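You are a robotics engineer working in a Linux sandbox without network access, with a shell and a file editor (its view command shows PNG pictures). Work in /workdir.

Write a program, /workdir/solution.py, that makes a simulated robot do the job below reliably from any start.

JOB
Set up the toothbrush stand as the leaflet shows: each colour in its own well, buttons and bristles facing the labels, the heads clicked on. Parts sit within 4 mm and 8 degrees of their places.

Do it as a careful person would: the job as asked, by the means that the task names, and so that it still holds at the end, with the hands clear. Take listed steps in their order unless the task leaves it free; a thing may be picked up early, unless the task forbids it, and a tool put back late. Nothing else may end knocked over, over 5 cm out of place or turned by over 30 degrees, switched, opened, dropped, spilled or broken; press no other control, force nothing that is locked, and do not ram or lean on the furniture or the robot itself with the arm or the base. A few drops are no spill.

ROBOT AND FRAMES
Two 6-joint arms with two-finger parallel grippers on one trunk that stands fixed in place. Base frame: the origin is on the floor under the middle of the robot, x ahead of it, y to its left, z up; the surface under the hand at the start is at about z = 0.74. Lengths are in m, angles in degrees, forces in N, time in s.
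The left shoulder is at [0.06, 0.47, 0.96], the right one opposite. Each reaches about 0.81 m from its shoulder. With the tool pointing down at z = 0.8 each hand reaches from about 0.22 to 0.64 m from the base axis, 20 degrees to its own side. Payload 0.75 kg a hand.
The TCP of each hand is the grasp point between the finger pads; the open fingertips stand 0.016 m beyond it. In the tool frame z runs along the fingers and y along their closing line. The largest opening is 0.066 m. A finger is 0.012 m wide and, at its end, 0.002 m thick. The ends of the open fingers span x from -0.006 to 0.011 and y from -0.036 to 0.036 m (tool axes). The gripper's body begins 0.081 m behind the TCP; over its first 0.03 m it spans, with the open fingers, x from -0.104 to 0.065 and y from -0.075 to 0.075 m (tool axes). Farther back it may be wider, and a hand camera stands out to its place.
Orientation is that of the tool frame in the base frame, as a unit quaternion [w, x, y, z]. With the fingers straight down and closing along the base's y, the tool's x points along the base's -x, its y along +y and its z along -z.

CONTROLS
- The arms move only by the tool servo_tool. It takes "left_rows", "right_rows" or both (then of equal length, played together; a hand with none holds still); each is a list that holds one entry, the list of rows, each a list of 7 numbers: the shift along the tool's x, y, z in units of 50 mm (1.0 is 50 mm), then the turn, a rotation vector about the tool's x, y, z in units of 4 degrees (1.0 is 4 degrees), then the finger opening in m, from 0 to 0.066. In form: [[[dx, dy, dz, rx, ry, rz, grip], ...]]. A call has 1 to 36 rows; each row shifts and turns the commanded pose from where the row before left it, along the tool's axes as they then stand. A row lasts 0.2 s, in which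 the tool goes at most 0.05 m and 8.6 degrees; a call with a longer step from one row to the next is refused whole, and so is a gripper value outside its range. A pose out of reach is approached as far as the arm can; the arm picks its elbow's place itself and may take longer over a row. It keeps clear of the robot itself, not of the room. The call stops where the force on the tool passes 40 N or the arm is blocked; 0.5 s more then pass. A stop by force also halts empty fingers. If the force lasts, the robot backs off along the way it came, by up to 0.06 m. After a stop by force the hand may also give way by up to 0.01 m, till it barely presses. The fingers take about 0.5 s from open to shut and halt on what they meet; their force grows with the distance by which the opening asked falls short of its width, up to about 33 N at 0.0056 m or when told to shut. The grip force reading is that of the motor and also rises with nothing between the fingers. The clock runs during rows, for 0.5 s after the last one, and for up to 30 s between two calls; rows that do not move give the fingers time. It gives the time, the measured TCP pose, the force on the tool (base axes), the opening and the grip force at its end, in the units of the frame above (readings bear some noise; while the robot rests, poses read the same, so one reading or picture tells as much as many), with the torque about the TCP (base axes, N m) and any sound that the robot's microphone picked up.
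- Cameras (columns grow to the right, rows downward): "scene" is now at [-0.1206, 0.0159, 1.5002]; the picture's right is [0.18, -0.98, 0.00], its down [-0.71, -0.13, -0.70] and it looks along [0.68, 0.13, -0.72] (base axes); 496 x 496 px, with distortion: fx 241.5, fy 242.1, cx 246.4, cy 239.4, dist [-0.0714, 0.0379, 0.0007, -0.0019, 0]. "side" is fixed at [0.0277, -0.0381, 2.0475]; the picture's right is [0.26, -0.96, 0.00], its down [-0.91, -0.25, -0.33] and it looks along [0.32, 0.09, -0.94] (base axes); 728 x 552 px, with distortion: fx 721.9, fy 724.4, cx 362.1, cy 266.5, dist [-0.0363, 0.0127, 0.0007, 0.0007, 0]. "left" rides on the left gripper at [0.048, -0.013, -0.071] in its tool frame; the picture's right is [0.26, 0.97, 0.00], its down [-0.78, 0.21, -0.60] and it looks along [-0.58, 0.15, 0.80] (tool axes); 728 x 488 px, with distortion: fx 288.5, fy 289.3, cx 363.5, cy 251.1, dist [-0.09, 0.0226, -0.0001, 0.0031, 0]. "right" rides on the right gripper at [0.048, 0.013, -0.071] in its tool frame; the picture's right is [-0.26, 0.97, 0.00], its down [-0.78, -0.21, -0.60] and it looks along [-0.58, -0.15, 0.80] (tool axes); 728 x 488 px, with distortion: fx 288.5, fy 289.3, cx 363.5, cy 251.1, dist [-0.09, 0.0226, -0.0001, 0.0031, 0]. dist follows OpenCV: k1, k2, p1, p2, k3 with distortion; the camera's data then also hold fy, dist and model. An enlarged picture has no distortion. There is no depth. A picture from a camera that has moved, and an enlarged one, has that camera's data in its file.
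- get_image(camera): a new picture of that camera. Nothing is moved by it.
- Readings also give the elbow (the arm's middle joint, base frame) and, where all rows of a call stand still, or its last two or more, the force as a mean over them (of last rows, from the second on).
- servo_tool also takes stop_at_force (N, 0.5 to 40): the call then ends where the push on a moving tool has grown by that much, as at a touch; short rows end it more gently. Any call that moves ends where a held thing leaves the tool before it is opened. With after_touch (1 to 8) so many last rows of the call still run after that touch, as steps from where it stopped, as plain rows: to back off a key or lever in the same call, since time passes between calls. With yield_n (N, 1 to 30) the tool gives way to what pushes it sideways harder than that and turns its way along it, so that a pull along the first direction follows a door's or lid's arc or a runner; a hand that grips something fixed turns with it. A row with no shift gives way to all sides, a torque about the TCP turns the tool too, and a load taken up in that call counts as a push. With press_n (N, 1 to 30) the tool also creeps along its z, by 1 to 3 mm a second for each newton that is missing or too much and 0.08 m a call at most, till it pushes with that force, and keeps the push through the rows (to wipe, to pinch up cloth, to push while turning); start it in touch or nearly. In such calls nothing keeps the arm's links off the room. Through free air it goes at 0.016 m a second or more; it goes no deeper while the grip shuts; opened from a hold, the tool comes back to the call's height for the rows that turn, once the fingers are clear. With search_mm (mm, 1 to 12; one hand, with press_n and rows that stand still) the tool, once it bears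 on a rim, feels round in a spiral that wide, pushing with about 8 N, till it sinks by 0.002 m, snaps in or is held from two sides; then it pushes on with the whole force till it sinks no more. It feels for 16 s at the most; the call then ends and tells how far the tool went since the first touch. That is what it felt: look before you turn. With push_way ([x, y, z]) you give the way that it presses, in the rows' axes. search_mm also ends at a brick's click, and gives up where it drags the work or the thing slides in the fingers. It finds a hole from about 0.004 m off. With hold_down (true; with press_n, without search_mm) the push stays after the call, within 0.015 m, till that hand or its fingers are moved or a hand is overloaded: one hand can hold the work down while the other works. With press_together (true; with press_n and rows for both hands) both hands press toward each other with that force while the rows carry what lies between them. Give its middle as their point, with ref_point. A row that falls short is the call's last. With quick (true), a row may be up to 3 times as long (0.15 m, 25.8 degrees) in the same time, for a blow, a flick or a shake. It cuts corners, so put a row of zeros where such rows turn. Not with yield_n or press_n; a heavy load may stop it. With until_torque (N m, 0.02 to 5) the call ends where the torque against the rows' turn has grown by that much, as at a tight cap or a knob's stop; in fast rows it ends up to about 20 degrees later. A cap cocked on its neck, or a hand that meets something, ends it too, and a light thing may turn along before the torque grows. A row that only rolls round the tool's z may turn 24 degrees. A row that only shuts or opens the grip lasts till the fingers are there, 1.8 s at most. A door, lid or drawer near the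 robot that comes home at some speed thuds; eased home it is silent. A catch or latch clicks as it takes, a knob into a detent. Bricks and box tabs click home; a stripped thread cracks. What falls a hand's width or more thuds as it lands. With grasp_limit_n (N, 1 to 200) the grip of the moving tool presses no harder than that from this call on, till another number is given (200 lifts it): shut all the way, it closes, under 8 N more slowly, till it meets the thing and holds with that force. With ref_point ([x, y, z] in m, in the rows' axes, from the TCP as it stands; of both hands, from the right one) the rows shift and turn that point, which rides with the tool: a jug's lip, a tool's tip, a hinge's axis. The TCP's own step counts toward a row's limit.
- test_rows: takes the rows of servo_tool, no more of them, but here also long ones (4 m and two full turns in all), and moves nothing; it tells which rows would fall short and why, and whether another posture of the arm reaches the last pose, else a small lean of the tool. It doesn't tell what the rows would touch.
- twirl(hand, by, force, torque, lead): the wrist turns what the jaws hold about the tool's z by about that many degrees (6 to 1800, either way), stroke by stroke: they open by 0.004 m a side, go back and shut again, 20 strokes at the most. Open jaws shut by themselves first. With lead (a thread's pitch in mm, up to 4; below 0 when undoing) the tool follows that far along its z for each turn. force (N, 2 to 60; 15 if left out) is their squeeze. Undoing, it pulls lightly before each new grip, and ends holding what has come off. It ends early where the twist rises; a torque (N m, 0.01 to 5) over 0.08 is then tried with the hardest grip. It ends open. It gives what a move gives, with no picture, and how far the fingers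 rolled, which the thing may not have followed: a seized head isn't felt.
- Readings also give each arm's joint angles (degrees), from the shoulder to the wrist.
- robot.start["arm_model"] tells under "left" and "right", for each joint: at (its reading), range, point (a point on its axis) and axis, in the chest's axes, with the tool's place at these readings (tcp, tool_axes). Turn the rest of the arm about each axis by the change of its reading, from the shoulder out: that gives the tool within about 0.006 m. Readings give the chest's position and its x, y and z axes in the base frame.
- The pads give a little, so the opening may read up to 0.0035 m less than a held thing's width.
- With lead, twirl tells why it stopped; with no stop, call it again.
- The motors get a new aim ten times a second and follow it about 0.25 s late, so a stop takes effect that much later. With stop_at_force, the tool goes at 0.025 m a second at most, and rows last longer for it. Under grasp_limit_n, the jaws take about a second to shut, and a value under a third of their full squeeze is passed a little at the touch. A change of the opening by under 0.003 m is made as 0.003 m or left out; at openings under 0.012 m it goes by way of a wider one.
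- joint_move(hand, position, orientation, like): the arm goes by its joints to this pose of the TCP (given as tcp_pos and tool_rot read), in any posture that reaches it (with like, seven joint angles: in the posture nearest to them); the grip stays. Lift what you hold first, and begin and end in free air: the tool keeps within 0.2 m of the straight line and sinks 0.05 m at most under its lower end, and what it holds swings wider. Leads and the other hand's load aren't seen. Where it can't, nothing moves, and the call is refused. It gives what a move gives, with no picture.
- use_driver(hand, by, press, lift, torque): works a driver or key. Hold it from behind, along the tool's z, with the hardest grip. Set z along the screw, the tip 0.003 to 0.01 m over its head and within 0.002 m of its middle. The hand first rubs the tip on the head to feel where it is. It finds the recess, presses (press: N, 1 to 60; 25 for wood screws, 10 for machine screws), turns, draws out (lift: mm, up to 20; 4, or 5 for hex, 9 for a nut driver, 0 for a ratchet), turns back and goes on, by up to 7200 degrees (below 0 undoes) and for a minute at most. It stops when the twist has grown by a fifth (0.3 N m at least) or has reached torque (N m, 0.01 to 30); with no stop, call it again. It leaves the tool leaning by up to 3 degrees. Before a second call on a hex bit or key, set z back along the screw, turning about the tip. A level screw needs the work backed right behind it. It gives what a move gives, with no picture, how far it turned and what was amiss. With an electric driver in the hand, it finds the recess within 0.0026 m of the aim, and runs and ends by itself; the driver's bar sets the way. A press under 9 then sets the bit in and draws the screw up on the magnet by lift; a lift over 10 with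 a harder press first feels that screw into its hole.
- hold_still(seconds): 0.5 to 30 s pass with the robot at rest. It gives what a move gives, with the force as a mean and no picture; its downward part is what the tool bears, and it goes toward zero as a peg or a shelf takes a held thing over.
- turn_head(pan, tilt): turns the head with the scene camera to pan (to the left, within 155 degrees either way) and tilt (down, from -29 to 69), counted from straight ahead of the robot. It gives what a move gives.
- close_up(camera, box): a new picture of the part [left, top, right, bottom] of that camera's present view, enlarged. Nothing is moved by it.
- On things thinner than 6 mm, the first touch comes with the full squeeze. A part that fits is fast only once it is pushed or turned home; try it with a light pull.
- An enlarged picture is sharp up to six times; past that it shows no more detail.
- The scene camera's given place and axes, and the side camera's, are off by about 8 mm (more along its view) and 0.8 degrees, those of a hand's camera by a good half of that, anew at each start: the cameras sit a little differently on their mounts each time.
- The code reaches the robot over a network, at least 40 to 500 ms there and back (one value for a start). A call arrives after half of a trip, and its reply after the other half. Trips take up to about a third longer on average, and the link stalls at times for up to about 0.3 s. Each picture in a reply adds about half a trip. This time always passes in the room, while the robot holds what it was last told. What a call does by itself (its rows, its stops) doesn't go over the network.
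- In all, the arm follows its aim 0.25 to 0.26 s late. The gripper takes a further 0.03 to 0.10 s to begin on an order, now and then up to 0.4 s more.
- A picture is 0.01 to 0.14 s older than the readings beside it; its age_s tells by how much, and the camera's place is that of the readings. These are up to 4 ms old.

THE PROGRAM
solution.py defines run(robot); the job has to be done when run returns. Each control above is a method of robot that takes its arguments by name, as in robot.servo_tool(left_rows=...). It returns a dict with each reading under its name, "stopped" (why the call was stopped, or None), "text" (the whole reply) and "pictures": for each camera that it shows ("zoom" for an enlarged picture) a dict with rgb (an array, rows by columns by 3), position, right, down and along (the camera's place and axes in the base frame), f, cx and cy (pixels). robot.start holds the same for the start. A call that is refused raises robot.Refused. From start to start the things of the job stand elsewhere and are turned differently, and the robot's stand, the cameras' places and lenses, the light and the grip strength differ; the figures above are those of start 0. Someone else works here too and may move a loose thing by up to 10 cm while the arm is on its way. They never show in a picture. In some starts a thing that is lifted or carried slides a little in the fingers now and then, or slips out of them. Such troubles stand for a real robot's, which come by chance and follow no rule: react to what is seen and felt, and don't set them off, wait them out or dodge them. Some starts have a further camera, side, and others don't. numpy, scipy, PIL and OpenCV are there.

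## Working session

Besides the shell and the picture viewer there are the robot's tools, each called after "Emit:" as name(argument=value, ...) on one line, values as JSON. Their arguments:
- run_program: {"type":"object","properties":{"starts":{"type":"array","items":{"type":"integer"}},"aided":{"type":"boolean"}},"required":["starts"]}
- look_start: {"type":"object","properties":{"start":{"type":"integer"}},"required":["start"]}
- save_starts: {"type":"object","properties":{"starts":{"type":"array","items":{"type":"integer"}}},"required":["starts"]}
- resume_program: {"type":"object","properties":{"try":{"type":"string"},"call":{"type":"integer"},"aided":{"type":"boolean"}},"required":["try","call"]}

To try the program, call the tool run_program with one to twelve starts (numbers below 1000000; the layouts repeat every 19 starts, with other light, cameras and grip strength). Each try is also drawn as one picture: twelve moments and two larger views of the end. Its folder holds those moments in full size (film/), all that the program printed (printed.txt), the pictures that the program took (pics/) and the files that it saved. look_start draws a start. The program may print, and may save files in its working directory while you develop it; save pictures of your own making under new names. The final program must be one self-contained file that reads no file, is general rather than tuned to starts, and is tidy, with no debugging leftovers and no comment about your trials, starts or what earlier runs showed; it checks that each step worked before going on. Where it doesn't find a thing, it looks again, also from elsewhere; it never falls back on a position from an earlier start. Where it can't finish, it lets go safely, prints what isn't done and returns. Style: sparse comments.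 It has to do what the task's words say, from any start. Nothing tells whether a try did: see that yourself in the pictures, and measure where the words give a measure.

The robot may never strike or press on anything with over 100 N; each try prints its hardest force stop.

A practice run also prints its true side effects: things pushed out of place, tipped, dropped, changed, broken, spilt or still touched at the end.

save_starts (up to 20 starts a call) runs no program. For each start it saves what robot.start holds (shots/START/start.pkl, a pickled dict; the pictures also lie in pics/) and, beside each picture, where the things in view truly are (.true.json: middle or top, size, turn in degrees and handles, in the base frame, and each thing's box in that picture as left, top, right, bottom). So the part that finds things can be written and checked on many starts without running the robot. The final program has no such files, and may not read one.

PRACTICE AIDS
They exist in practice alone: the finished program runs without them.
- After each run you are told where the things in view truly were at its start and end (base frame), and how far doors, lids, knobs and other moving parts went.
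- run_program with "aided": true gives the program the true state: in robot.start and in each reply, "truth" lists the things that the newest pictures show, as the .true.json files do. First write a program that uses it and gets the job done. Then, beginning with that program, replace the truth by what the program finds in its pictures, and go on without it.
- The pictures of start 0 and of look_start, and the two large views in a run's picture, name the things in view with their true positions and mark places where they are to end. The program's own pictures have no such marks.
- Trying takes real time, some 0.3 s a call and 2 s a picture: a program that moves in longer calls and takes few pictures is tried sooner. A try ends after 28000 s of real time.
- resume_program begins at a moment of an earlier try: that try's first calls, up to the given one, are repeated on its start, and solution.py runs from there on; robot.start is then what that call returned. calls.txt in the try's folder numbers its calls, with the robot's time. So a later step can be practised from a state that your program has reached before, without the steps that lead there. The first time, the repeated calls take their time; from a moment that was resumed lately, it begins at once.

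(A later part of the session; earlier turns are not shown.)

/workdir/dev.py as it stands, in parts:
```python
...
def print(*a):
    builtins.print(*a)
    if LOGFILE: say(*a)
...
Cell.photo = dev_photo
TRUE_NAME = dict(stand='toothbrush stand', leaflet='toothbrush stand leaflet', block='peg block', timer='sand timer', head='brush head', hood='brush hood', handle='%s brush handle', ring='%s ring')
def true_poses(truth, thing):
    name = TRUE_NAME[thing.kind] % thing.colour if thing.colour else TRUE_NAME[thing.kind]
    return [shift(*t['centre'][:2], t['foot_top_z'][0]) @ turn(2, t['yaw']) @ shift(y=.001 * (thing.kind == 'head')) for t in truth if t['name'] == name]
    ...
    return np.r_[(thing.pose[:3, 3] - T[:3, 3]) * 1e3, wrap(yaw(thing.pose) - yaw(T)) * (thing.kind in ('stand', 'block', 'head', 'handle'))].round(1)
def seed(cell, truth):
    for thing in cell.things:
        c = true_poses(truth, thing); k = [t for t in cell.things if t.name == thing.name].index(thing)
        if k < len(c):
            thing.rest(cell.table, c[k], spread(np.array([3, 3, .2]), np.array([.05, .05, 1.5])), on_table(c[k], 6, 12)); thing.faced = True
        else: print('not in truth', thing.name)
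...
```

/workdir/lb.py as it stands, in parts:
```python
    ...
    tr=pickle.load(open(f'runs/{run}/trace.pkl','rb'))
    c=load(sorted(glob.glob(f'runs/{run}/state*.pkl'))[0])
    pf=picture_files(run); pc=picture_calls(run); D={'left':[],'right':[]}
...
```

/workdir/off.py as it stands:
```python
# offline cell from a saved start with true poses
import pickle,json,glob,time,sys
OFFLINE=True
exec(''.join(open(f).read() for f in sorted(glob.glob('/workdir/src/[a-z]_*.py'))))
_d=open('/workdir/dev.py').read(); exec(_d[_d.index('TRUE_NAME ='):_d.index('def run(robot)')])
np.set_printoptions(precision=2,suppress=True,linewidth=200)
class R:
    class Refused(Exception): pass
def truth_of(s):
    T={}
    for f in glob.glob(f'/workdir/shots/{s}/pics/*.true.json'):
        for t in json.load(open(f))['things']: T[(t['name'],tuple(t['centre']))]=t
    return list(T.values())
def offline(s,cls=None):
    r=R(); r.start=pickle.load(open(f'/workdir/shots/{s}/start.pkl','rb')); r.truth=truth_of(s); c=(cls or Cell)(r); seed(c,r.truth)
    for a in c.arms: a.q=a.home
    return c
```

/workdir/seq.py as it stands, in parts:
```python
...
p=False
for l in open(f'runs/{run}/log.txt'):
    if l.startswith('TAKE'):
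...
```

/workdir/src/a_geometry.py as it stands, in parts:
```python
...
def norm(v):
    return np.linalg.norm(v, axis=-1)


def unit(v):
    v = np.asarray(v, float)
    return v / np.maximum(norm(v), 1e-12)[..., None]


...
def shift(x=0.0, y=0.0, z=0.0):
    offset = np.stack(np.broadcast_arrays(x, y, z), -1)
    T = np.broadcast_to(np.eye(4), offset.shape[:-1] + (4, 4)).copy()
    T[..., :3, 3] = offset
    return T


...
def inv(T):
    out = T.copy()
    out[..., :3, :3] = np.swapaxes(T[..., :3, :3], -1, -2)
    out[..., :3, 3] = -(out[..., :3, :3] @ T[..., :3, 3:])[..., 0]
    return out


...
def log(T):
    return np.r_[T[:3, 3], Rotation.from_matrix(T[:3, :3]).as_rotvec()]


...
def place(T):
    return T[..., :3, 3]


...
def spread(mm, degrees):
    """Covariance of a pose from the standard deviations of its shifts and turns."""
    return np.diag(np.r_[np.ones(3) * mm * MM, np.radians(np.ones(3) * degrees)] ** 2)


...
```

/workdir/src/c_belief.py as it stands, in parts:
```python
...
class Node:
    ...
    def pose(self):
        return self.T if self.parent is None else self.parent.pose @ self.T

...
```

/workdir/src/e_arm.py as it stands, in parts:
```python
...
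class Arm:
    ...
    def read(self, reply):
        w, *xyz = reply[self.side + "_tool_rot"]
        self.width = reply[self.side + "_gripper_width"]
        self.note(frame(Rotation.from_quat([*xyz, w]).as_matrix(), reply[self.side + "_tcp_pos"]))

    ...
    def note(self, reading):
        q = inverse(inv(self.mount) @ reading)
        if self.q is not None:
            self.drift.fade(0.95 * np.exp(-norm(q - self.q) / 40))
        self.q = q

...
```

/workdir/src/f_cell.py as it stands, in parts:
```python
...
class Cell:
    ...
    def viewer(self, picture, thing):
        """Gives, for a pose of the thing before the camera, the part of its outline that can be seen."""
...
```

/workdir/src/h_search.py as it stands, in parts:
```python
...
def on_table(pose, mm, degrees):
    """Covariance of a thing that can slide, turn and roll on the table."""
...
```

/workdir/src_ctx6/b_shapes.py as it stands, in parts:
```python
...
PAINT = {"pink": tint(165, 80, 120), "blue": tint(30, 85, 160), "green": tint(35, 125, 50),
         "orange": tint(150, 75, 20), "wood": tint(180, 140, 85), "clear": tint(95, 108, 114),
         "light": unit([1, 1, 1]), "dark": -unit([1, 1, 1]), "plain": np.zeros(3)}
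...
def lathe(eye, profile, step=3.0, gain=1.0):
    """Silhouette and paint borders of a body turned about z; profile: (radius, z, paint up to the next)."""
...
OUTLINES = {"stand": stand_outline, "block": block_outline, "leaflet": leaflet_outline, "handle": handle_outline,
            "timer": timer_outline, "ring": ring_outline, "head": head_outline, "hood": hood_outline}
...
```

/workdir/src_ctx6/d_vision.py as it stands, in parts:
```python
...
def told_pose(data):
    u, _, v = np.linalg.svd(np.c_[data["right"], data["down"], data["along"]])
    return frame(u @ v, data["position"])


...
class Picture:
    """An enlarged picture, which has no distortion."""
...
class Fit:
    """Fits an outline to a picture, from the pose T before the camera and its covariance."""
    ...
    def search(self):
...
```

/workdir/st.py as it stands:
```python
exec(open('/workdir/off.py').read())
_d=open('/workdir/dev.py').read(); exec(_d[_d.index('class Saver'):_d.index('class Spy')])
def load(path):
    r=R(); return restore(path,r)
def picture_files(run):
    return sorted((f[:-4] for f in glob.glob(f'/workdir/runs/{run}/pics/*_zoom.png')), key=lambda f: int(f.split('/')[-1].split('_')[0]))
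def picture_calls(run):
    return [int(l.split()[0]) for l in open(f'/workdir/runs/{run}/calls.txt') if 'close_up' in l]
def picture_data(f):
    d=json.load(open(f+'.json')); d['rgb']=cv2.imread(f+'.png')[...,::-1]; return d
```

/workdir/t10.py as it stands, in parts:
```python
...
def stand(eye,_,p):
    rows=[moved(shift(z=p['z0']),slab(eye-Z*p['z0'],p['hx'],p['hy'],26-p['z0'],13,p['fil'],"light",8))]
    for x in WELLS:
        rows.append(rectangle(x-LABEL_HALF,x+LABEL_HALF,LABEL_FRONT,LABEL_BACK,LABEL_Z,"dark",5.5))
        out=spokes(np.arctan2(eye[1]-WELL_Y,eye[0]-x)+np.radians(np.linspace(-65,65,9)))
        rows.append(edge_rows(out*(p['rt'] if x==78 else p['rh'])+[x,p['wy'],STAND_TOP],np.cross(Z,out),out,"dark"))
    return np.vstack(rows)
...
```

View /tmp/m.png

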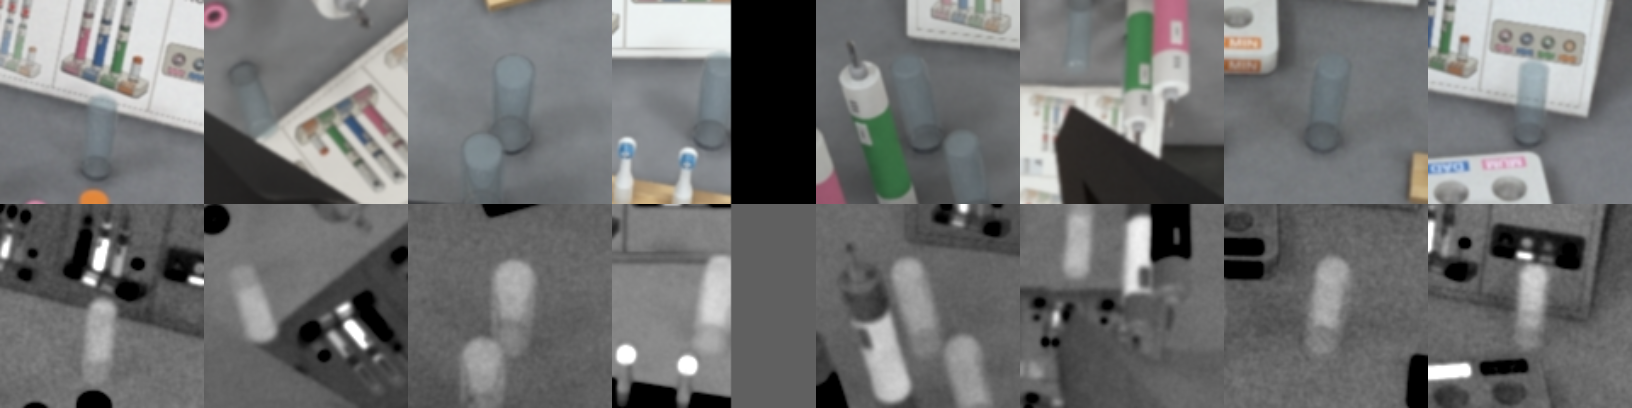

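```bash
cd /workdir && cat > hd.py <<'EOF'
exec(open('st.py').read())
import os,pickle
_d2=open('dev.py').read(); exec(_d2[_d2.index('TRUE_NAME'):_d2.index('def seed')])
def variant(paint,foot,gain,fg):
    def f(eye,_):
        if paint=='plain': return lathe(eye, [(0, 0, "plain"), (14.12, 0, "plain"), (14.08, 87.2, "plain"), (11.55, 90.2, "plain"),(0, 90.2, None)], 3.0, gain=3.0)
        rows=lathe(eye, [(0, 0, paint), (14.12, 0, paint), (14.08, 87.2, paint), (11.55, 90.2, paint),(0, 90.2, None)], 3.0, gain=gain)
        rows[rows[:,2]<5,9:]=[*PAINT[foot],fg]
        return rows
    return f
V={'old':variant('plain',0,0,0),'tint2':variant('clear','dark',2,1.5),'tint3':variant('clear','dark',3,1.5),'tint4':variant('clear','dark',4.5,2)}
res={k:dict(true=[],false=[],err=[]) for k in V}
for run in sorted(os.path.basename(d) for d in glob.glob('runs/027_start*')):
    st=sorted(glob.glob(f'runs/{run}/state*.pkl'))[0]; c=load(st); pf=picture_files(run); pc=picture_calls(run); n0=int(st[-8:-4])
    truth=pickle.load(open(f'shots/{int(run.split("start")[1])%19}/start.pkl','rb')) if 0 else None
    tp=true_poses(c.robot.truth,c.hoods[0]); off=c.stand.pose@inv(true_poses(c.robot.truth,c.stand)[0]); off[2,3]=0
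    for h in c.hoods:
        T=min(tp,key=lambda T:norm(place(T-h.pose)))
        if norm(place(T-h.pose))<.06: h.T=shift(*place(off@T)[:2],.74)
    log_=open(f'runs/{run}/log.txt').read()
    for k,(f,n) in enumerate(zip(pf,pc)):
        if n>n0: break
        d=picture_data(f); T=told_pose(d)
        if k in(1,2,3): cam=c.camera
        else:
            import re; m=re.search(rf' m {k} (left|right) hood',log_)
            if not m: continue
            arm=c.arms[m[1]=='right']; cam=arm.camera; arm.note(shift(*-arm.lens_bias)@T@inv(arm.lens))
        p=Picture(cam,d)
        for h in c.hoods:
            T0=h.T.copy(); ray=unit(place(h.pose-cam.pose)*[1,1,0])
            for name,o in V.items():
                OUTLINES['hood']=o; h.T=T0
                fit=Fit(p,c.viewer(p,h),inv(cam.pose)@h.pose,on_table(T0,3,1)+spread(1,.3))
                if len(fit.rows)<60: continue
                res[name]['true'].append(fit.quality)
                for s in (-.03,.03,.05):
                    h.T=shift(*ray*s)@T0; fit=Fit(p,c.viewer(p,h),inv(cam.pose)@h.pose,on_table(T0,3,1)+spread(1,.3))
                    if len(fit.rows)>=60: res[name]['false'].append(fit.quality)
                h.T=T0
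        for a in c.arms: a.q=a.home
np.set_printoptions(precision=2)
for k,r in res.items(): print(k,len(r['true']),'true',np.percentile(r['true'],[0,3,10,25,50]),'false',np.percentile(r['false'],[50,75,90,97,100]))
EOF
OMP_NUM_THREADS=1 timeout 560 python3 hd.py
```

```text
old 149 true [0.45 0.61 0.66 0.71 0.8 ] false [0.64 0.74 0.79 0.85 0.91]
tint2 150 true [0.21 0.38 0.45 0.51 0.61] false [0.35 0.46 0.56 0.65 0.83]
tint3 148 true [0.43 0.49 0.56 0.63 0.72] false [0.38 0.5  0.58 0.67 0.86]
tint4 151 true [0.43 0.5  0.56 0.66 0.75] false [0.42 0.51 0.61 0.68 0.87]
```

```bash
cd /workdir && ls && wc -l src/*.py dev.py dry.py && cat build.sh
```

```text
__pycache__
build.sh
c1.py
c2.py
c3.py
cal.pkl
cr.py
crop.py
d1.py
d2.py
d3.py
d4.py
dev.py
dry.py
ed.py
exp
fg.py
fing.pkl
fitsio.py
g1.py
gates.py
hd.py
k1.py
k2.py
k3.py
k4.py
k5.py
k6.py
lb.py
m1.py
m2.py
m2b.py
m3.py
m4.py
m5.py
m6.py
mont.py
off.py
pics
plot.py
rect.py
runs
seq.py
shots
sl.py
slides.py
solution.py
src
src_ctx4
src_ctx5
src_ctx6
st.py
start0
summ.py
t1.py
t10.py
t11.py
t2.py
t3.py
t4.py
t5.py
t6.py
t7.py
t8.py
t9.py
tune.py
   190 src/a_geometry.py
   196 src/b_shapes.py
   164 src/c_belief.py
   172 src/d_vision.py
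   211 src/e_arm.py
   236 src/f_cell.py
   165 src/g_plan.py
   315 src/h_search.py
   186 src/i_hands.py
   165 src/j_job.py
   159 dev.py
    59 dry.py
  2218 total
#!/bin/sh
cd /workdir && cat src/[a-z]_*.py "$@" > solution.py && python3 -m py_compile solution.py && wc -l solution.py
```

```bash
cd /workdir && cat src/a_*.py src/b_*.py src/c_*.py
```

```text
"""Sets up the toothbrush stand in the leaflet's order: timer, handles, rings, heads, hoods.

One Kalman filter holds the arms' joint offsets, the cameras' mounts and the pose of every thing.
It is fed by fitting the things' outlines to the edges in the pictures. Grips and paths are planned
against that model, and each step is checked by sight before the next one begins.
"""
import itertools
from collections import namedtuple

import cv2
import numpy as np
from scipy.sparse.csgraph import dijkstra
from scipy.spatial.transform import Rotation

MM = 0.001
TABLE = 0.74
X, Y, Z = np.eye(3)


class Setback(Exception):
    """A step did not work out."""


class Missing(Setback):
    """A search came to nothing."""


class Lost(Setback):
    """A thing is not where it was thought to be."""

    def __init__(self, thing):
        super().__init__(f"the {thing.name} is not where it was")
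        self.thing = thing


# ---------------------------------------------------------------- geometry

def norm(v):
    return np.linalg.norm(v, axis=-1)


def unit(v):
    v = np.asarray(v, float)
    return v / np.maximum(norm(v), 1e-12)[..., None]


def wrap(degrees):
    return (degrees + 180) % 360 - 180


def turn(axis, degrees):
    angle = np.radians(degrees)
    i, j = (axis + 1) % 3, (axis + 2) % 3
    T = np.zeros(np.shape(angle) + (4, 4))
    T[..., axis, axis] = T[..., 3, 3] = 1
    T[..., i, i] = T[..., j, j] = np.cos(angle)
    T[..., j, i], T[..., i, j] = np.sin(angle), -np.sin(angle)
    return T


def shift(x=0.0, y=0.0, z=0.0):
    offset = np.stack(np.broadcast_arrays(x, y, z), -1)
    T = np.broadcast_to(np.eye(4), offset.shape[:-1] + (4, 4)).copy()
    T[..., :3, 3] = offset
    return T


def frame(rotation, position):
    T = shift(*position)
    T[:3, :3] = rotation
    return T


def inv(T):
    out = T.copy()
    out[..., :3, :3] = np.swapaxes(T[..., :3, :3], -1, -2)
    out[..., :3, 3] = -(out[..., :3, :3] @ T[..., :3, 3:])[..., 0]
    return out


def apply(T, points):
    points = np.asarray(points, float)
    offset = T[..., :3, 3] if points.ndim == 1 else T[..., None, :3, 3]
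    return points @ np.swapaxes(T[..., :3, :3], -1, -2) + offset


def exp(step):
    return frame(Rotation.from_rotvec(step[3:]).as_matrix(), step[:3])


def log(T):
    return np.r_[T[:3, 3], Rotation.from_matrix(T[:3, :3]).as_rotvec()]


def adjoint(T):
    R = T[:3, :3]
    return np.block([[R, np.cross(T[:3, 3], R.T).T], [np.zeros((3, 3)), R]])


def heading(v):
    return np.degrees(np.arctan2(v[..., 1], v[..., 0]))


def yaw(T):
    return heading(T[..., :3, 0])


def place(T):
    return T[..., :3, 3]


def lean(T):
    return np.degrees(np.arccos(np.clip(T[..., 2, 2], -1, 1)))


def spread(mm, degrees):
    """Covariance of a pose from the standard deviations of its shifts and turns."""
    return np.diag(np.r_[np.ones(3) * mm * MM, np.radians(np.ones(3) * degrees)] ** 2)


# ---------------------------------------------------------------- the arm's build

UPPER_ARM = np.array([0.06, 0.0, 0.3])
FOREARM = 0.3
HAND = 0.1997
JOINT_AXES = (2, 1, 1, 2, 1, 2)
JOINT_LOW = np.array([-110, -70, 24, -160, 11, -168])
JOINT_HIGH = np.array([110, 66, 160, 160, 120, 168])
EASY_REACH = 0.578
WIDEST, PLAY = 0.066, 0.014


def forward(q):
    """Frames of the six joints and of the tool, from the shoulder."""
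    steps = (None, None, shift(*UPPER_ARM), shift(z=FOREARM), None, None)
    T, frames = np.eye(4), []
    for i, (axis, step) in enumerate(zip(JOINT_AXES, steps)):
        T = (T if step is None else T @ step) @ turn(axis, q[..., i])
        frames.append(T)
    return frames + [T @ shift(z=HAND)]


def inverse(T):
    """Joint angles for a tool pose; the elbow comes out straight where it is out of reach."""
    wrist = T[..., :3, 3] - HAND * T[..., :3, 2]
    upper, crook = norm(UPPER_ARM), np.arctan2(UPPER_ARM[0], UPPER_ARM[2])
    bend = np.arccos(np.clip((norm(wrist) ** 2 - upper ** 2 - FOREARM ** 2) / (2 * upper * FOREARM), -1, 1))
    rise = np.arctan2(norm(wrist[..., :2]), wrist[..., 2])
    rise = rise - np.arctan2(FOREARM * np.sin(bend), upper + FOREARM * np.cos(bend))
    waist, shoulder, elbow = heading(wrist), np.degrees(rise - crook), np.degrees(bend + crook)
    M = inv(turn(2, waist) @ turn(1, shoulder + elbow)) @ T
    twist = np.degrees(np.arctan2(M[..., 2, 1], -M[..., 2, 0]))
    return np.stack([waist, shoulder, elbow, heading(M[..., :3, 2]), lean(M), twist], -1)


def blend(a, b, share):
    """Postures between two, in which the tool swings round the vertical rather than tumbling."""
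    q = a + share[:, None] * (b - a)
    tools = forward(np.array([a, b]))[-1]
    azimuth = heading(tools[:, :3, 1]) - 90
    swing, level = wrap(azimuth - [a[0], b[0]]), turn(2, -azimuth) @ tools
    T = turn(2, q[:, 0] + swing[0] + share * (swing[1] - swing[0])) @ level[0]
    T[:, :3, :3] = T[:, :3, :3] @ Rotation.from_rotvec(share[:, None] * log(inv(level[0]) @ level[1])[3:]).as_matrix()
    T[:, :3, 3] = place(forward(q)[3]) + HAND * T[:, :3, 2]
    return inverse(T)


def twists(frames):
    """Each joint's motion per radian, as columns (velocity at the origin, turn)."""
    axes = np.array([T[:3, axis] for T, axis in zip(frames, JOINT_AXES)])
    return np.c_[np.cross([T[:3, 3] for T in frames[:6]], axes), axes].T


def finger_balls():
    """Balls (x, y, z, radius in mm) that fill the finger on the +y side of a shut gripper."""
    balls = []
    for back in (1, 4, 8, 13, 19, 26, 35, 46, 59):
        radius = 0.9 + 0.17 * back
        low, high = -3 - 0.4 * back + radius, 9 + (0.2 if back < 50 else 0.3) * back - radius
        balls += [(x, 0.107 * back + radius, 16 - back, radius) for x in np.linspace(low, high, 3 + (back < 20))]
    return balls + [(x, 24, z, 18) for x in (-10, 8) for z in (-62, -80)]


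FINGER = np.array(finger_balls()) * MM
PALM = np.array([(x, y, -94, 14) for x in (-20, 0, 20) for y in range(-63, 64, 21)]
                + [(-10, 0, -120, 36), (0, 0, -160, 38), (0, 0, -200, 38),
                   (-55, 0, -125, 24), (-88, 0, -112, 33)]) * MM
LENS_BALLS = np.array([(53, -14, -80, 17), (32, -8, -86, 9)]) * MM
FOREARM_BALLS = np.array([(0, 0, z, 36) for z in range(0, 280, 45)]) * MM
UPPER_ARM_BALLS = np.array([(0, 0, z, 48) for z in range(0, 301, 60)]) * MM


# ---------------------------------------------------------------- shapes
# Sizes are in mm, with the origin in the middle of a thing's foot and its front towards -y.
# An outline has a row for each edge point: place, tangent, outward direction, paint, gain.

def tint(*rgb):
    return unit(np.array(rgb) - np.mean(rgb))


PAINT = {"pink": tint(165, 80, 120), "blue": tint(30, 85, 160), "green": tint(35, 125, 50),
         "orange": tint(150, 75, 20), "wood": tint(180, 140, 85), "clear": tint(95, 108, 114),
         "light": unit([1, 1, 1]), "dark": -unit([1, 1, 1]), "plain": np.zeros(3)}
COLOURS = ("pink", "blue", "green")
WELLS = (-78, -26, 26, 78)
WELL_Y, WELL_FLOOR, TIMER_FLOOR, STAND_TOP = 4, 6, 10, 26
LABEL_HALF, LABEL_FRONT, LABEL_BACK, LABEL_Z = 19.88, -33.45, -20.55, 26.5
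PEGS, BLOCK_TOP = (-45, 0, 45), 10
SHOULDER, COLLAR, HEAD_SEAT, SHAFT_TIP = 150, 158, 159, 182
HEAD_TRAVEL = 14 * MM
LEAFLET_SLOPE = turn(0, -28)


def edge_rows(points, tangent, outward, paint, gain=1.0):
    rows = np.empty((len(points), 13))
    for k, column in enumerate((points, tangent, outward, PAINT[paint])):
        rows[:, 3 * k:3 * k + 3] = column
    rows[:, 12] = gain
    return rows


def line(a, b, outward, paint, step=5.0, gain=1.0):
    a, b = np.array(a, float), np.array(b, float)
    count = max(1, round(norm(b - a) / step))
    return edge_rows(a + (b - a) * (np.arange(count)[:, None] + 0.5) / count, b - a, outward, paint, gain)


def rectangle(x0, x1, y0, y1, z, paint, step=5.0):
    return np.vstack([line((x0, y, z), (x1, y, z), way * Y, paint, step) for y, way in ((y0, -1), (y1, 1))]
                     + [line((x, y0, z), (x, y1, z), way * X, paint, step) for x, way in ((x0, -1), (x1, 1))])


def moved(T, rows):
    rows = rows.copy()
    rows[:, :9] = (rows[:, :9].reshape(-1, 3) @ T[:3, :3].T).reshape(-1, 9)
    rows[:, :3] += T[:3, 3]
    return rows


def spokes(angles):
    return np.c_[np.cos(angles), np.sin(angles), np.zeros(len(angles))]


def lathe(eye, profile, step=3.0, gain=1.0):
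    """Silhouette and paint borders of a body turned about z; profile: (radius, z, paint up to the next)."""
    corners = np.array([p[:2] for p in profile], float)
    along = unit(np.diff(corners, axis=0))
    normals = along[:, ::-1] * [1, -1]
    distance, towards = max(norm(eye[:2]), 1e-6), np.arctan2(eye[1], eye[0])
    angles = np.radians(np.arange(7.5, 360, 15))
    out = spokes(towards + angles)
    facing = (normals[:, :1] * (distance * np.cos(angles) - corners[:-1, :1])
              + normals[:, 1:] * (eye[2] - corners[:-1, 1:]))
    rows = [np.empty((0, 13))]
    for i, (r, z, paint) in enumerate(profile[:-1]):
        if paint is None:
            continue
        (r2, z2), (nr, nz) = corners[i + 1], normals[i]
        cosine = (r - nz * (eye[2] - z) / nr) / distance if nr > 1e-6 else 2
        if abs(cosine) < 1 and abs(z2 - z) > 2:
            for side in spokes(towards + np.arccos(cosine) * np.array([-1, 1])):
                rows.append(line(side * r + Z * z, side * r2 + Z * z2, side * nr + Z * nz, paint, step, gain))
        before = profile[i - 1][2] if i else None
        if before is None:
            continue
        points, tangent = out * r + Z * z, np.cross(Z, out)
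        if along[i - 1] @ normals[i] > 0.1:
            rim = (facing[i - 1] * facing[i] < 0) & (np.arange(len(out)) % (1 + (r < 7)) == 0)
            blend = normals[i - 1] * abs(facing[i])[:, None] + normals[i] * abs(facing[i - 1])[:, None]
            rows.append(edge_rows(points, tangent, out * blend[:, :1] + Z * blend[:, 1:], paint, gain)[rim])
        elif before != paint:
            seen = np.minimum(facing[i - 1], facing[i]) > 0.25 * distance
            way, colour = (1, before) if paint == "plain" else (-1, paint)
            rows.append(edge_rows(points, tangent, way * Z, colour, gain)[seen])
    return np.vstack(rows)


def slab(eye, half_x, half_y, bottom, top, corner, fillet, paint, step):
    """Silhouette of a flat box with rounded edges, along its straight stretches."""
    rows = []
    for out, half, length in ((X, half_x, half_y), (-X, half_x, half_y), (Y, half_y, half_x), (-Y, half_y, half_x)):
        along = np.cross(Z, out)
        near = eye @ out > half
        centre = out * (half - fillet) + Z * (bottom + fillet if near else top - fillet)
        normal = unit(np.cross(along, eye - centre))
        normal *= np.sign(normal @ (out + (-Z if near else Z)))
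        middle, reach = centre + normal * fillet, along * (length - corner)
        rows.append(line(middle - reach, middle + reach, normal, paint, step))
    return np.vstack(rows)


def stand_outline(eye, _):
    rows = [slab(eye, 112, 40, 2.9, STAND_TOP, 13, 0.5, "light", 8)]
    for x in WELLS:
        rows.append(rectangle(x - LABEL_HALF, x + LABEL_HALF, LABEL_FRONT, LABEL_BACK, LABEL_Z, "dark", 5.5))
        out = spokes(np.arctan2(eye[1] - WELL_Y, eye[0] - x) + np.radians(np.linspace(-65, 65, 9)))
        radius = 13.35 if x == WELLS[3] else 15.1
        rows.append(edge_rows(out * radius + [x, WELL_Y, STAND_TOP], np.cross(Z, out), out, "dark"))
    return np.vstack(rows)


def block_outline(eye, _):
    return slab(eye, 70, 22, 0, BLOCK_TOP, 4, 1, "wood", 5)


def leaflet_outline(eye, _):
    board = rectangle(-210, 210, 0, 297, 0, "light", 20)
    return moved(shift(y=-96) @ LEAFLET_SLOPE @ turn(0, 90), board)


def handle_outline(eye, handle):
    colour = handle.colour
    rows = [lathe(eye, [(0, 0, "plain"), (13, 0, "plain"), (14, 1, "plain"), (14.05, 29.1, colour), (13.3, 71, colour),
                        (14.05, 119.1, "plain"), (14, 149.2, "plain"), (13.4, 149.8, "plain"), (6, 149.8, "plain"),
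                        (6, 156, None), (2.5, 158, "plain"), (2.5, 178.5, "plain"), (1.25, 182, "plain"),
                        (0, 182, None)], 3.5)]
    for side in (-1, 1):
        if handle.faced and unit((eye - [4.7 * side, -14, 0])[:2]) @ unit([0.35 * side, -1]) > 0.45:
            rows += [line((4.73 * side, -13.55, 94), (4.73 * side, -13.55, 111), -side * X, colour, 2.5),
                     line((0.65 * side, -14.8, 99), (0.65 * side, -14.8, 105), side * X, "dark", 2),
                     line((2.57 * side, -14.1, 125), (2.57 * side, -14.1, 137), side * X, "dark", 4)]
    return np.vstack(rows)


def timer_outline(eye, _):
    return lathe(eye, [(0, 0, "orange"), (12.05, 0, "orange"), (12.05, 22, "orange"), (11.8, 22, "plain"),
                       (11.8, 72, "orange"), (12.05, 72, "orange"), (12.05, 81.2, "orange"), (11.3, 82, "orange"),
                       (0, 82, None)], 2.5)


def ring_outline(eye, ring):
    colour = ring.colour
    return lathe(eye, [(6.45, 0, colour), (11.47, 0.1, colour), (11.47, 8.3, colour), (10.9, 8.85, colour),
                       (7.75, 8.85, "plain"), (6.45, 7.55, "plain"), (6.45, 0, None)], 2.0)


def head_outline(eye, _):
    stem = lathe(eye, [(0, 0, "plain"), (7.05, 0, "plain"), (7.05, 22.9, "plain"), (4, 34.3, "plain"),
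                       (3.2, 57, None)], 2.0)
    T = shift(z=65.2) @ turn(0, 90)
    disc = lathe(apply(inv(T), eye), [(0, -3.1, "plain"), (5.25, -3.1, "plain"), (6.5, -1.85, "plain"),
                                      (6.5, 2.5, "plain"), (5.2, 2.5, "blue"), (5.2, 9, "blue"), (0, 9, None)], 2.0)
    return np.vstack([stem, moved(T, disc)])


def hood_outline(eye, _):
    return lathe(eye, [(0, 0, "plain"), (14.12, 0, "plain"), (14.08, 87.2, "plain"), (11.55, 90.2, "plain"),
                       (0, 90.2, None)], 3.0, gain=3.0)


def finger_outline(opening):
    rows = []
    for side in (-1, 1):
        tip, heel = np.array([8.06, side * opening / 2, 15.35]), np.array([-1.6, side * (opening / 2 - 0.2), 14.9])
        outer = tip + side * 1.76 * Y
        rows += [line(tip, heel, Z, "dark", 1.2),
                 line(heel, heel + 30 * np.array([-0.374, side * 0.107, -1]), -X - side * Y, "dark", 1.2),
                 line(outer, outer + 25 * np.array([0.197, side * 0.448, -1]), Z + side * Y, "dark", 1.2)]
    return np.vstack(rows)


def prism(half_x, half_y, corner, low, high, T=np.eye(4)):
    """An upright solid with a rounded rectangle for its section."""
    T = T @ shift(z=(low + high) / 2)
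    T[:3, 3] *= MM
    return T, np.array([half_x - corner, half_y - corner, (high - low) / 2, corner]) * MM


def rod(radius, low, high):
    return prism(radius, radius, radius, low, high)


OUTLINES = {"stand": stand_outline, "block": block_outline, "leaflet": leaflet_outline, "handle": handle_outline,
            "timer": timer_outline, "ring": ring_outline, "head": head_outline, "hood": hood_outline}
SOLIDS = {
    "stand": [prism(112, 40, 12, 0, STAND_TOP)],
    "block": [prism(70, 22, 1, 0, BLOCK_TOP)] + [prism(2.5, 2.5, 2.5, 10, 20, shift(x=x)) for x in PEGS],
    "leaflet": [prism(210, 20, 1, 0, 297, shift(y=-96) @ LEAFLET_SLOPE @ shift(y=20))],
    "handle": [rod(13.7, 0, SHOULDER), rod(6, SHOULDER, COLLAR), rod(2.5, COLLAR, SHAFT_TIP)],
    "timer": [rod(12, 0, 82)],
    "ring": [rod(11.5, 0, 9)],
    "head": [rod(7, 0, 23), rod(3.5, 23, 59), prism(5.6, 5.6, 5.6, -3, 9, shift(z=65.2) @ turn(0, 90))],
    "hood": [rod(14, 0, 90)],
}
HEIGHT = {"stand": 26, "block": 10, "leaflet": 265, "handle": 182, "timer": 82, "ring": 9, "head": 72, "hood": 90}
RADIUS = {"handle": 14, "timer": 12, "ring": 11.5, "head": 7, "hood": 14}


# ---------------------------------------------------------------- the filter

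class Belief:
    """Kalman filter over the small errors of many six-fold unknowns."""

    SIZE = 6 * 32

    def __init__(self):
        self.P = np.zeros((self.SIZE, self.SIZE))
        self.members = []

    def enrol(self, member):
        self.members.append(member)
        return slice(6 * len(self.members) - 6, 6 * len(self.members))

    def fade(self, slot, keep, noise):
        self.P[slot] *= keep
        self.P[:, slot] *= keep
        self.P[slot, slot] += noise

    def relate(self, viewer, node):
        """The node's pose as the viewer has it, and how that hangs on the unknowns."""
        (A, JA), (B, JB) = viewer.locate(), node.locate()
        return inv(A) @ B, adjoint(inv(B)) @ (JB - JA)

    def correct(self, H, weight, pull):
        PH = self.P @ H.T
        gain = PH @ np.linalg.inv(np.eye(6) + weight @ H @ PH)
        step = gain @ pull
        self.P -= gain @ weight @ PH.T
        self.P = (self.P + self.P.T) / 2
        for member in self.members:
            member.nudge(step[member.slot])


class Offsets:
    """How far six joints truly stand from their readings, in degrees."""

    def __init__(self, belief, degrees):
        self.belief, self.slot = belief, belief.enrol(self)
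        self.value, self.cov = np.zeros(6), np.diag(np.radians(degrees) ** 2)
        self.fade(0)

    def fade(self, keep):
        self.value *= keep
        self.belief.fade(self.slot, keep, (1 - keep ** 2) * self.cov)

    def nudge(self, step):
        self.value += np.degrees(step)


class Node:
    """A frame with an uncertain pose on its parent (or in the room)."""

    def __init__(self, belief, parent=None, T=np.eye(4), cov=0):
        self.belief, self.slot = belief, belief.enrol(self)
        self.put(parent, T, cov)

    def put(self, parent, T, cov):
        self.parent, self.T = parent, T
        self.belief.fade(self.slot, 0, cov)

    def loosen(self, cov):
        self.belief.fade(self.slot, 1, cov)

    def nudge(self, step):
        self.T = self.T @ exp(step)

    @property
    def pose(self):
        return self.T if self.parent is None else self.parent.pose @ self.T

    def locate(self):
        T, J = (np.eye(4), np.zeros((6, Belief.SIZE))) if self.parent is None else self.parent.locate()
        T = T @ self.T
        J[:, self.slot] += adjoint(T)
        return T, J


LIFT = 25 * MM


class Thing(Node):
    def __init__(self, table, kind, colour=None):
        super().__init__(table.belief, table)
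        self.kind, self.colour = kind, colour
        self.name = f"{colour} {kind}" if colour else kind
        self.height = HEIGHT[kind] * MM
        self.found, self.faced, self.strayed = False, kind != "handle", False
        self.slack, self.lift, self.tries = 0, LIFT, 0

    @property
    def known(self):
        return self.found and (self.parent.known if isinstance(self.parent, Thing) else True)

    def rest(self, parent, T, cov, slack, lift=LIFT):
        """Notes where it now is, how far it might stray from there, and how high it has to go to come free."""
        self.put(parent, T, cov)
        self.found, self.slack, self.lift = True, slack, lift

    def jostle(self):
        """Allows for the little that a touch may have moved it."""
        self.loosen(self.slack * (0.08 if isinstance(self.parent, Thing) else 0.01))

    def yaw_doubt(self):
        return np.degrees(np.sqrt(self.belief.P[self.slot, self.slot][5, 5]))

    def outline(self, eye):
        rows = OUTLINES[self.kind](eye / MM, self)
        rows[:, :3] *= MM
        return rows

    def solids(self, pose=None):
        pose = self.pose if pose is None else pose
        return [(pose @ T, size) for T, size in SOLIDS[self.kind]]

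    def corners(self):
        signs = np.array(list(itertools.product((-1, 1), repeat=3)))
        return np.vstack([apply(T, signs * (size[:3] + [size[3], size[3], 0])) for T, size in self.solids()])

    def balls(self):
        """Balls along a part's axis, in its own frame."""
        radius = RADIUS[self.kind] * MM
        if self.kind == "ring":
            return np.c_[spokes(np.arange(8) * np.pi / 4) * 6.5 * MM + Z * 4.5 * MM, np.full(8, 4.5 * MM)]
        z = np.linspace(0.7 * radius, self.height - 0.7 * radius, round(self.height / radius))
        return np.c_[0 * z, 0 * z, z, np.full(len(z), radius)]


def distance(points, solids, reach):
    """Signed distance of each point from the nearest solid, as far as `reach`."""
    flat = points.reshape(-1, 3)
    x, y, z = np.ascontiguousarray(flat.T, np.float32)
    nearest = np.full(len(flat), reach)
    for T, size in solids:
        half = abs(T[:3, :3]) @ (size[:3] + [size[3], size[3], 0]) + reach
        low, high = (T[:3, 3] - half).astype(np.float32), (T[:3, 3] + half).astype(np.float32)
        close = np.flatnonzero((z < high[2]) & (x > low[0]) & (x < high[0]) & (y > low[1]) & (y < high[1]))
        if len(close):
            p = abs((flat[close] - T[:3, 3]) @ T[:3, :3]) - size[:3]
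            across = np.hypot(np.maximum(p[:, 0], 0), np.maximum(p[:, 1], 0)) - size[3]
            across += np.minimum(np.maximum(p[:, 0], p[:, 1]), 0)
            outside = np.hypot(np.maximum(across, 0), np.maximum(p[:, 2], 0))
            nearest[close] = np.minimum(nearest[close], outside + np.minimum(np.maximum(across, p[:, 2]), 0))
    return nearest.reshape(points.shape[:-1])


def clearance(balls, solids):
    """The least gap between each set of balls and the solids."""
    return (distance(balls[..., :3], solids, 0.08) - balls[..., 3]).min(-1)


def in_sight(eye, points, solids, balls):
    """Which points the eye sees past the solids and balls."""
    length = norm(eye - points)
    rays = (eye - points) / length[:, None]
    steps = np.r_[1.5, 3, 5, 8, 12, np.arange(17, 320, 8)] * MM
    samples = points[:, None] + rays[:, None] * np.minimum(steps, length[:, None])[..., None]
    seen = distance(samples, solids, MM).min(1) > -0.7 * MM
    offset = balls[:, :3] - points[:, None]
    reach = np.clip((offset * rays[:, None]).sum(-1), 0, length[:, None])
    return seen & (norm(offset - reach[..., None] * rays[:, None]) > balls[:, 3] + MM).all(1)
```

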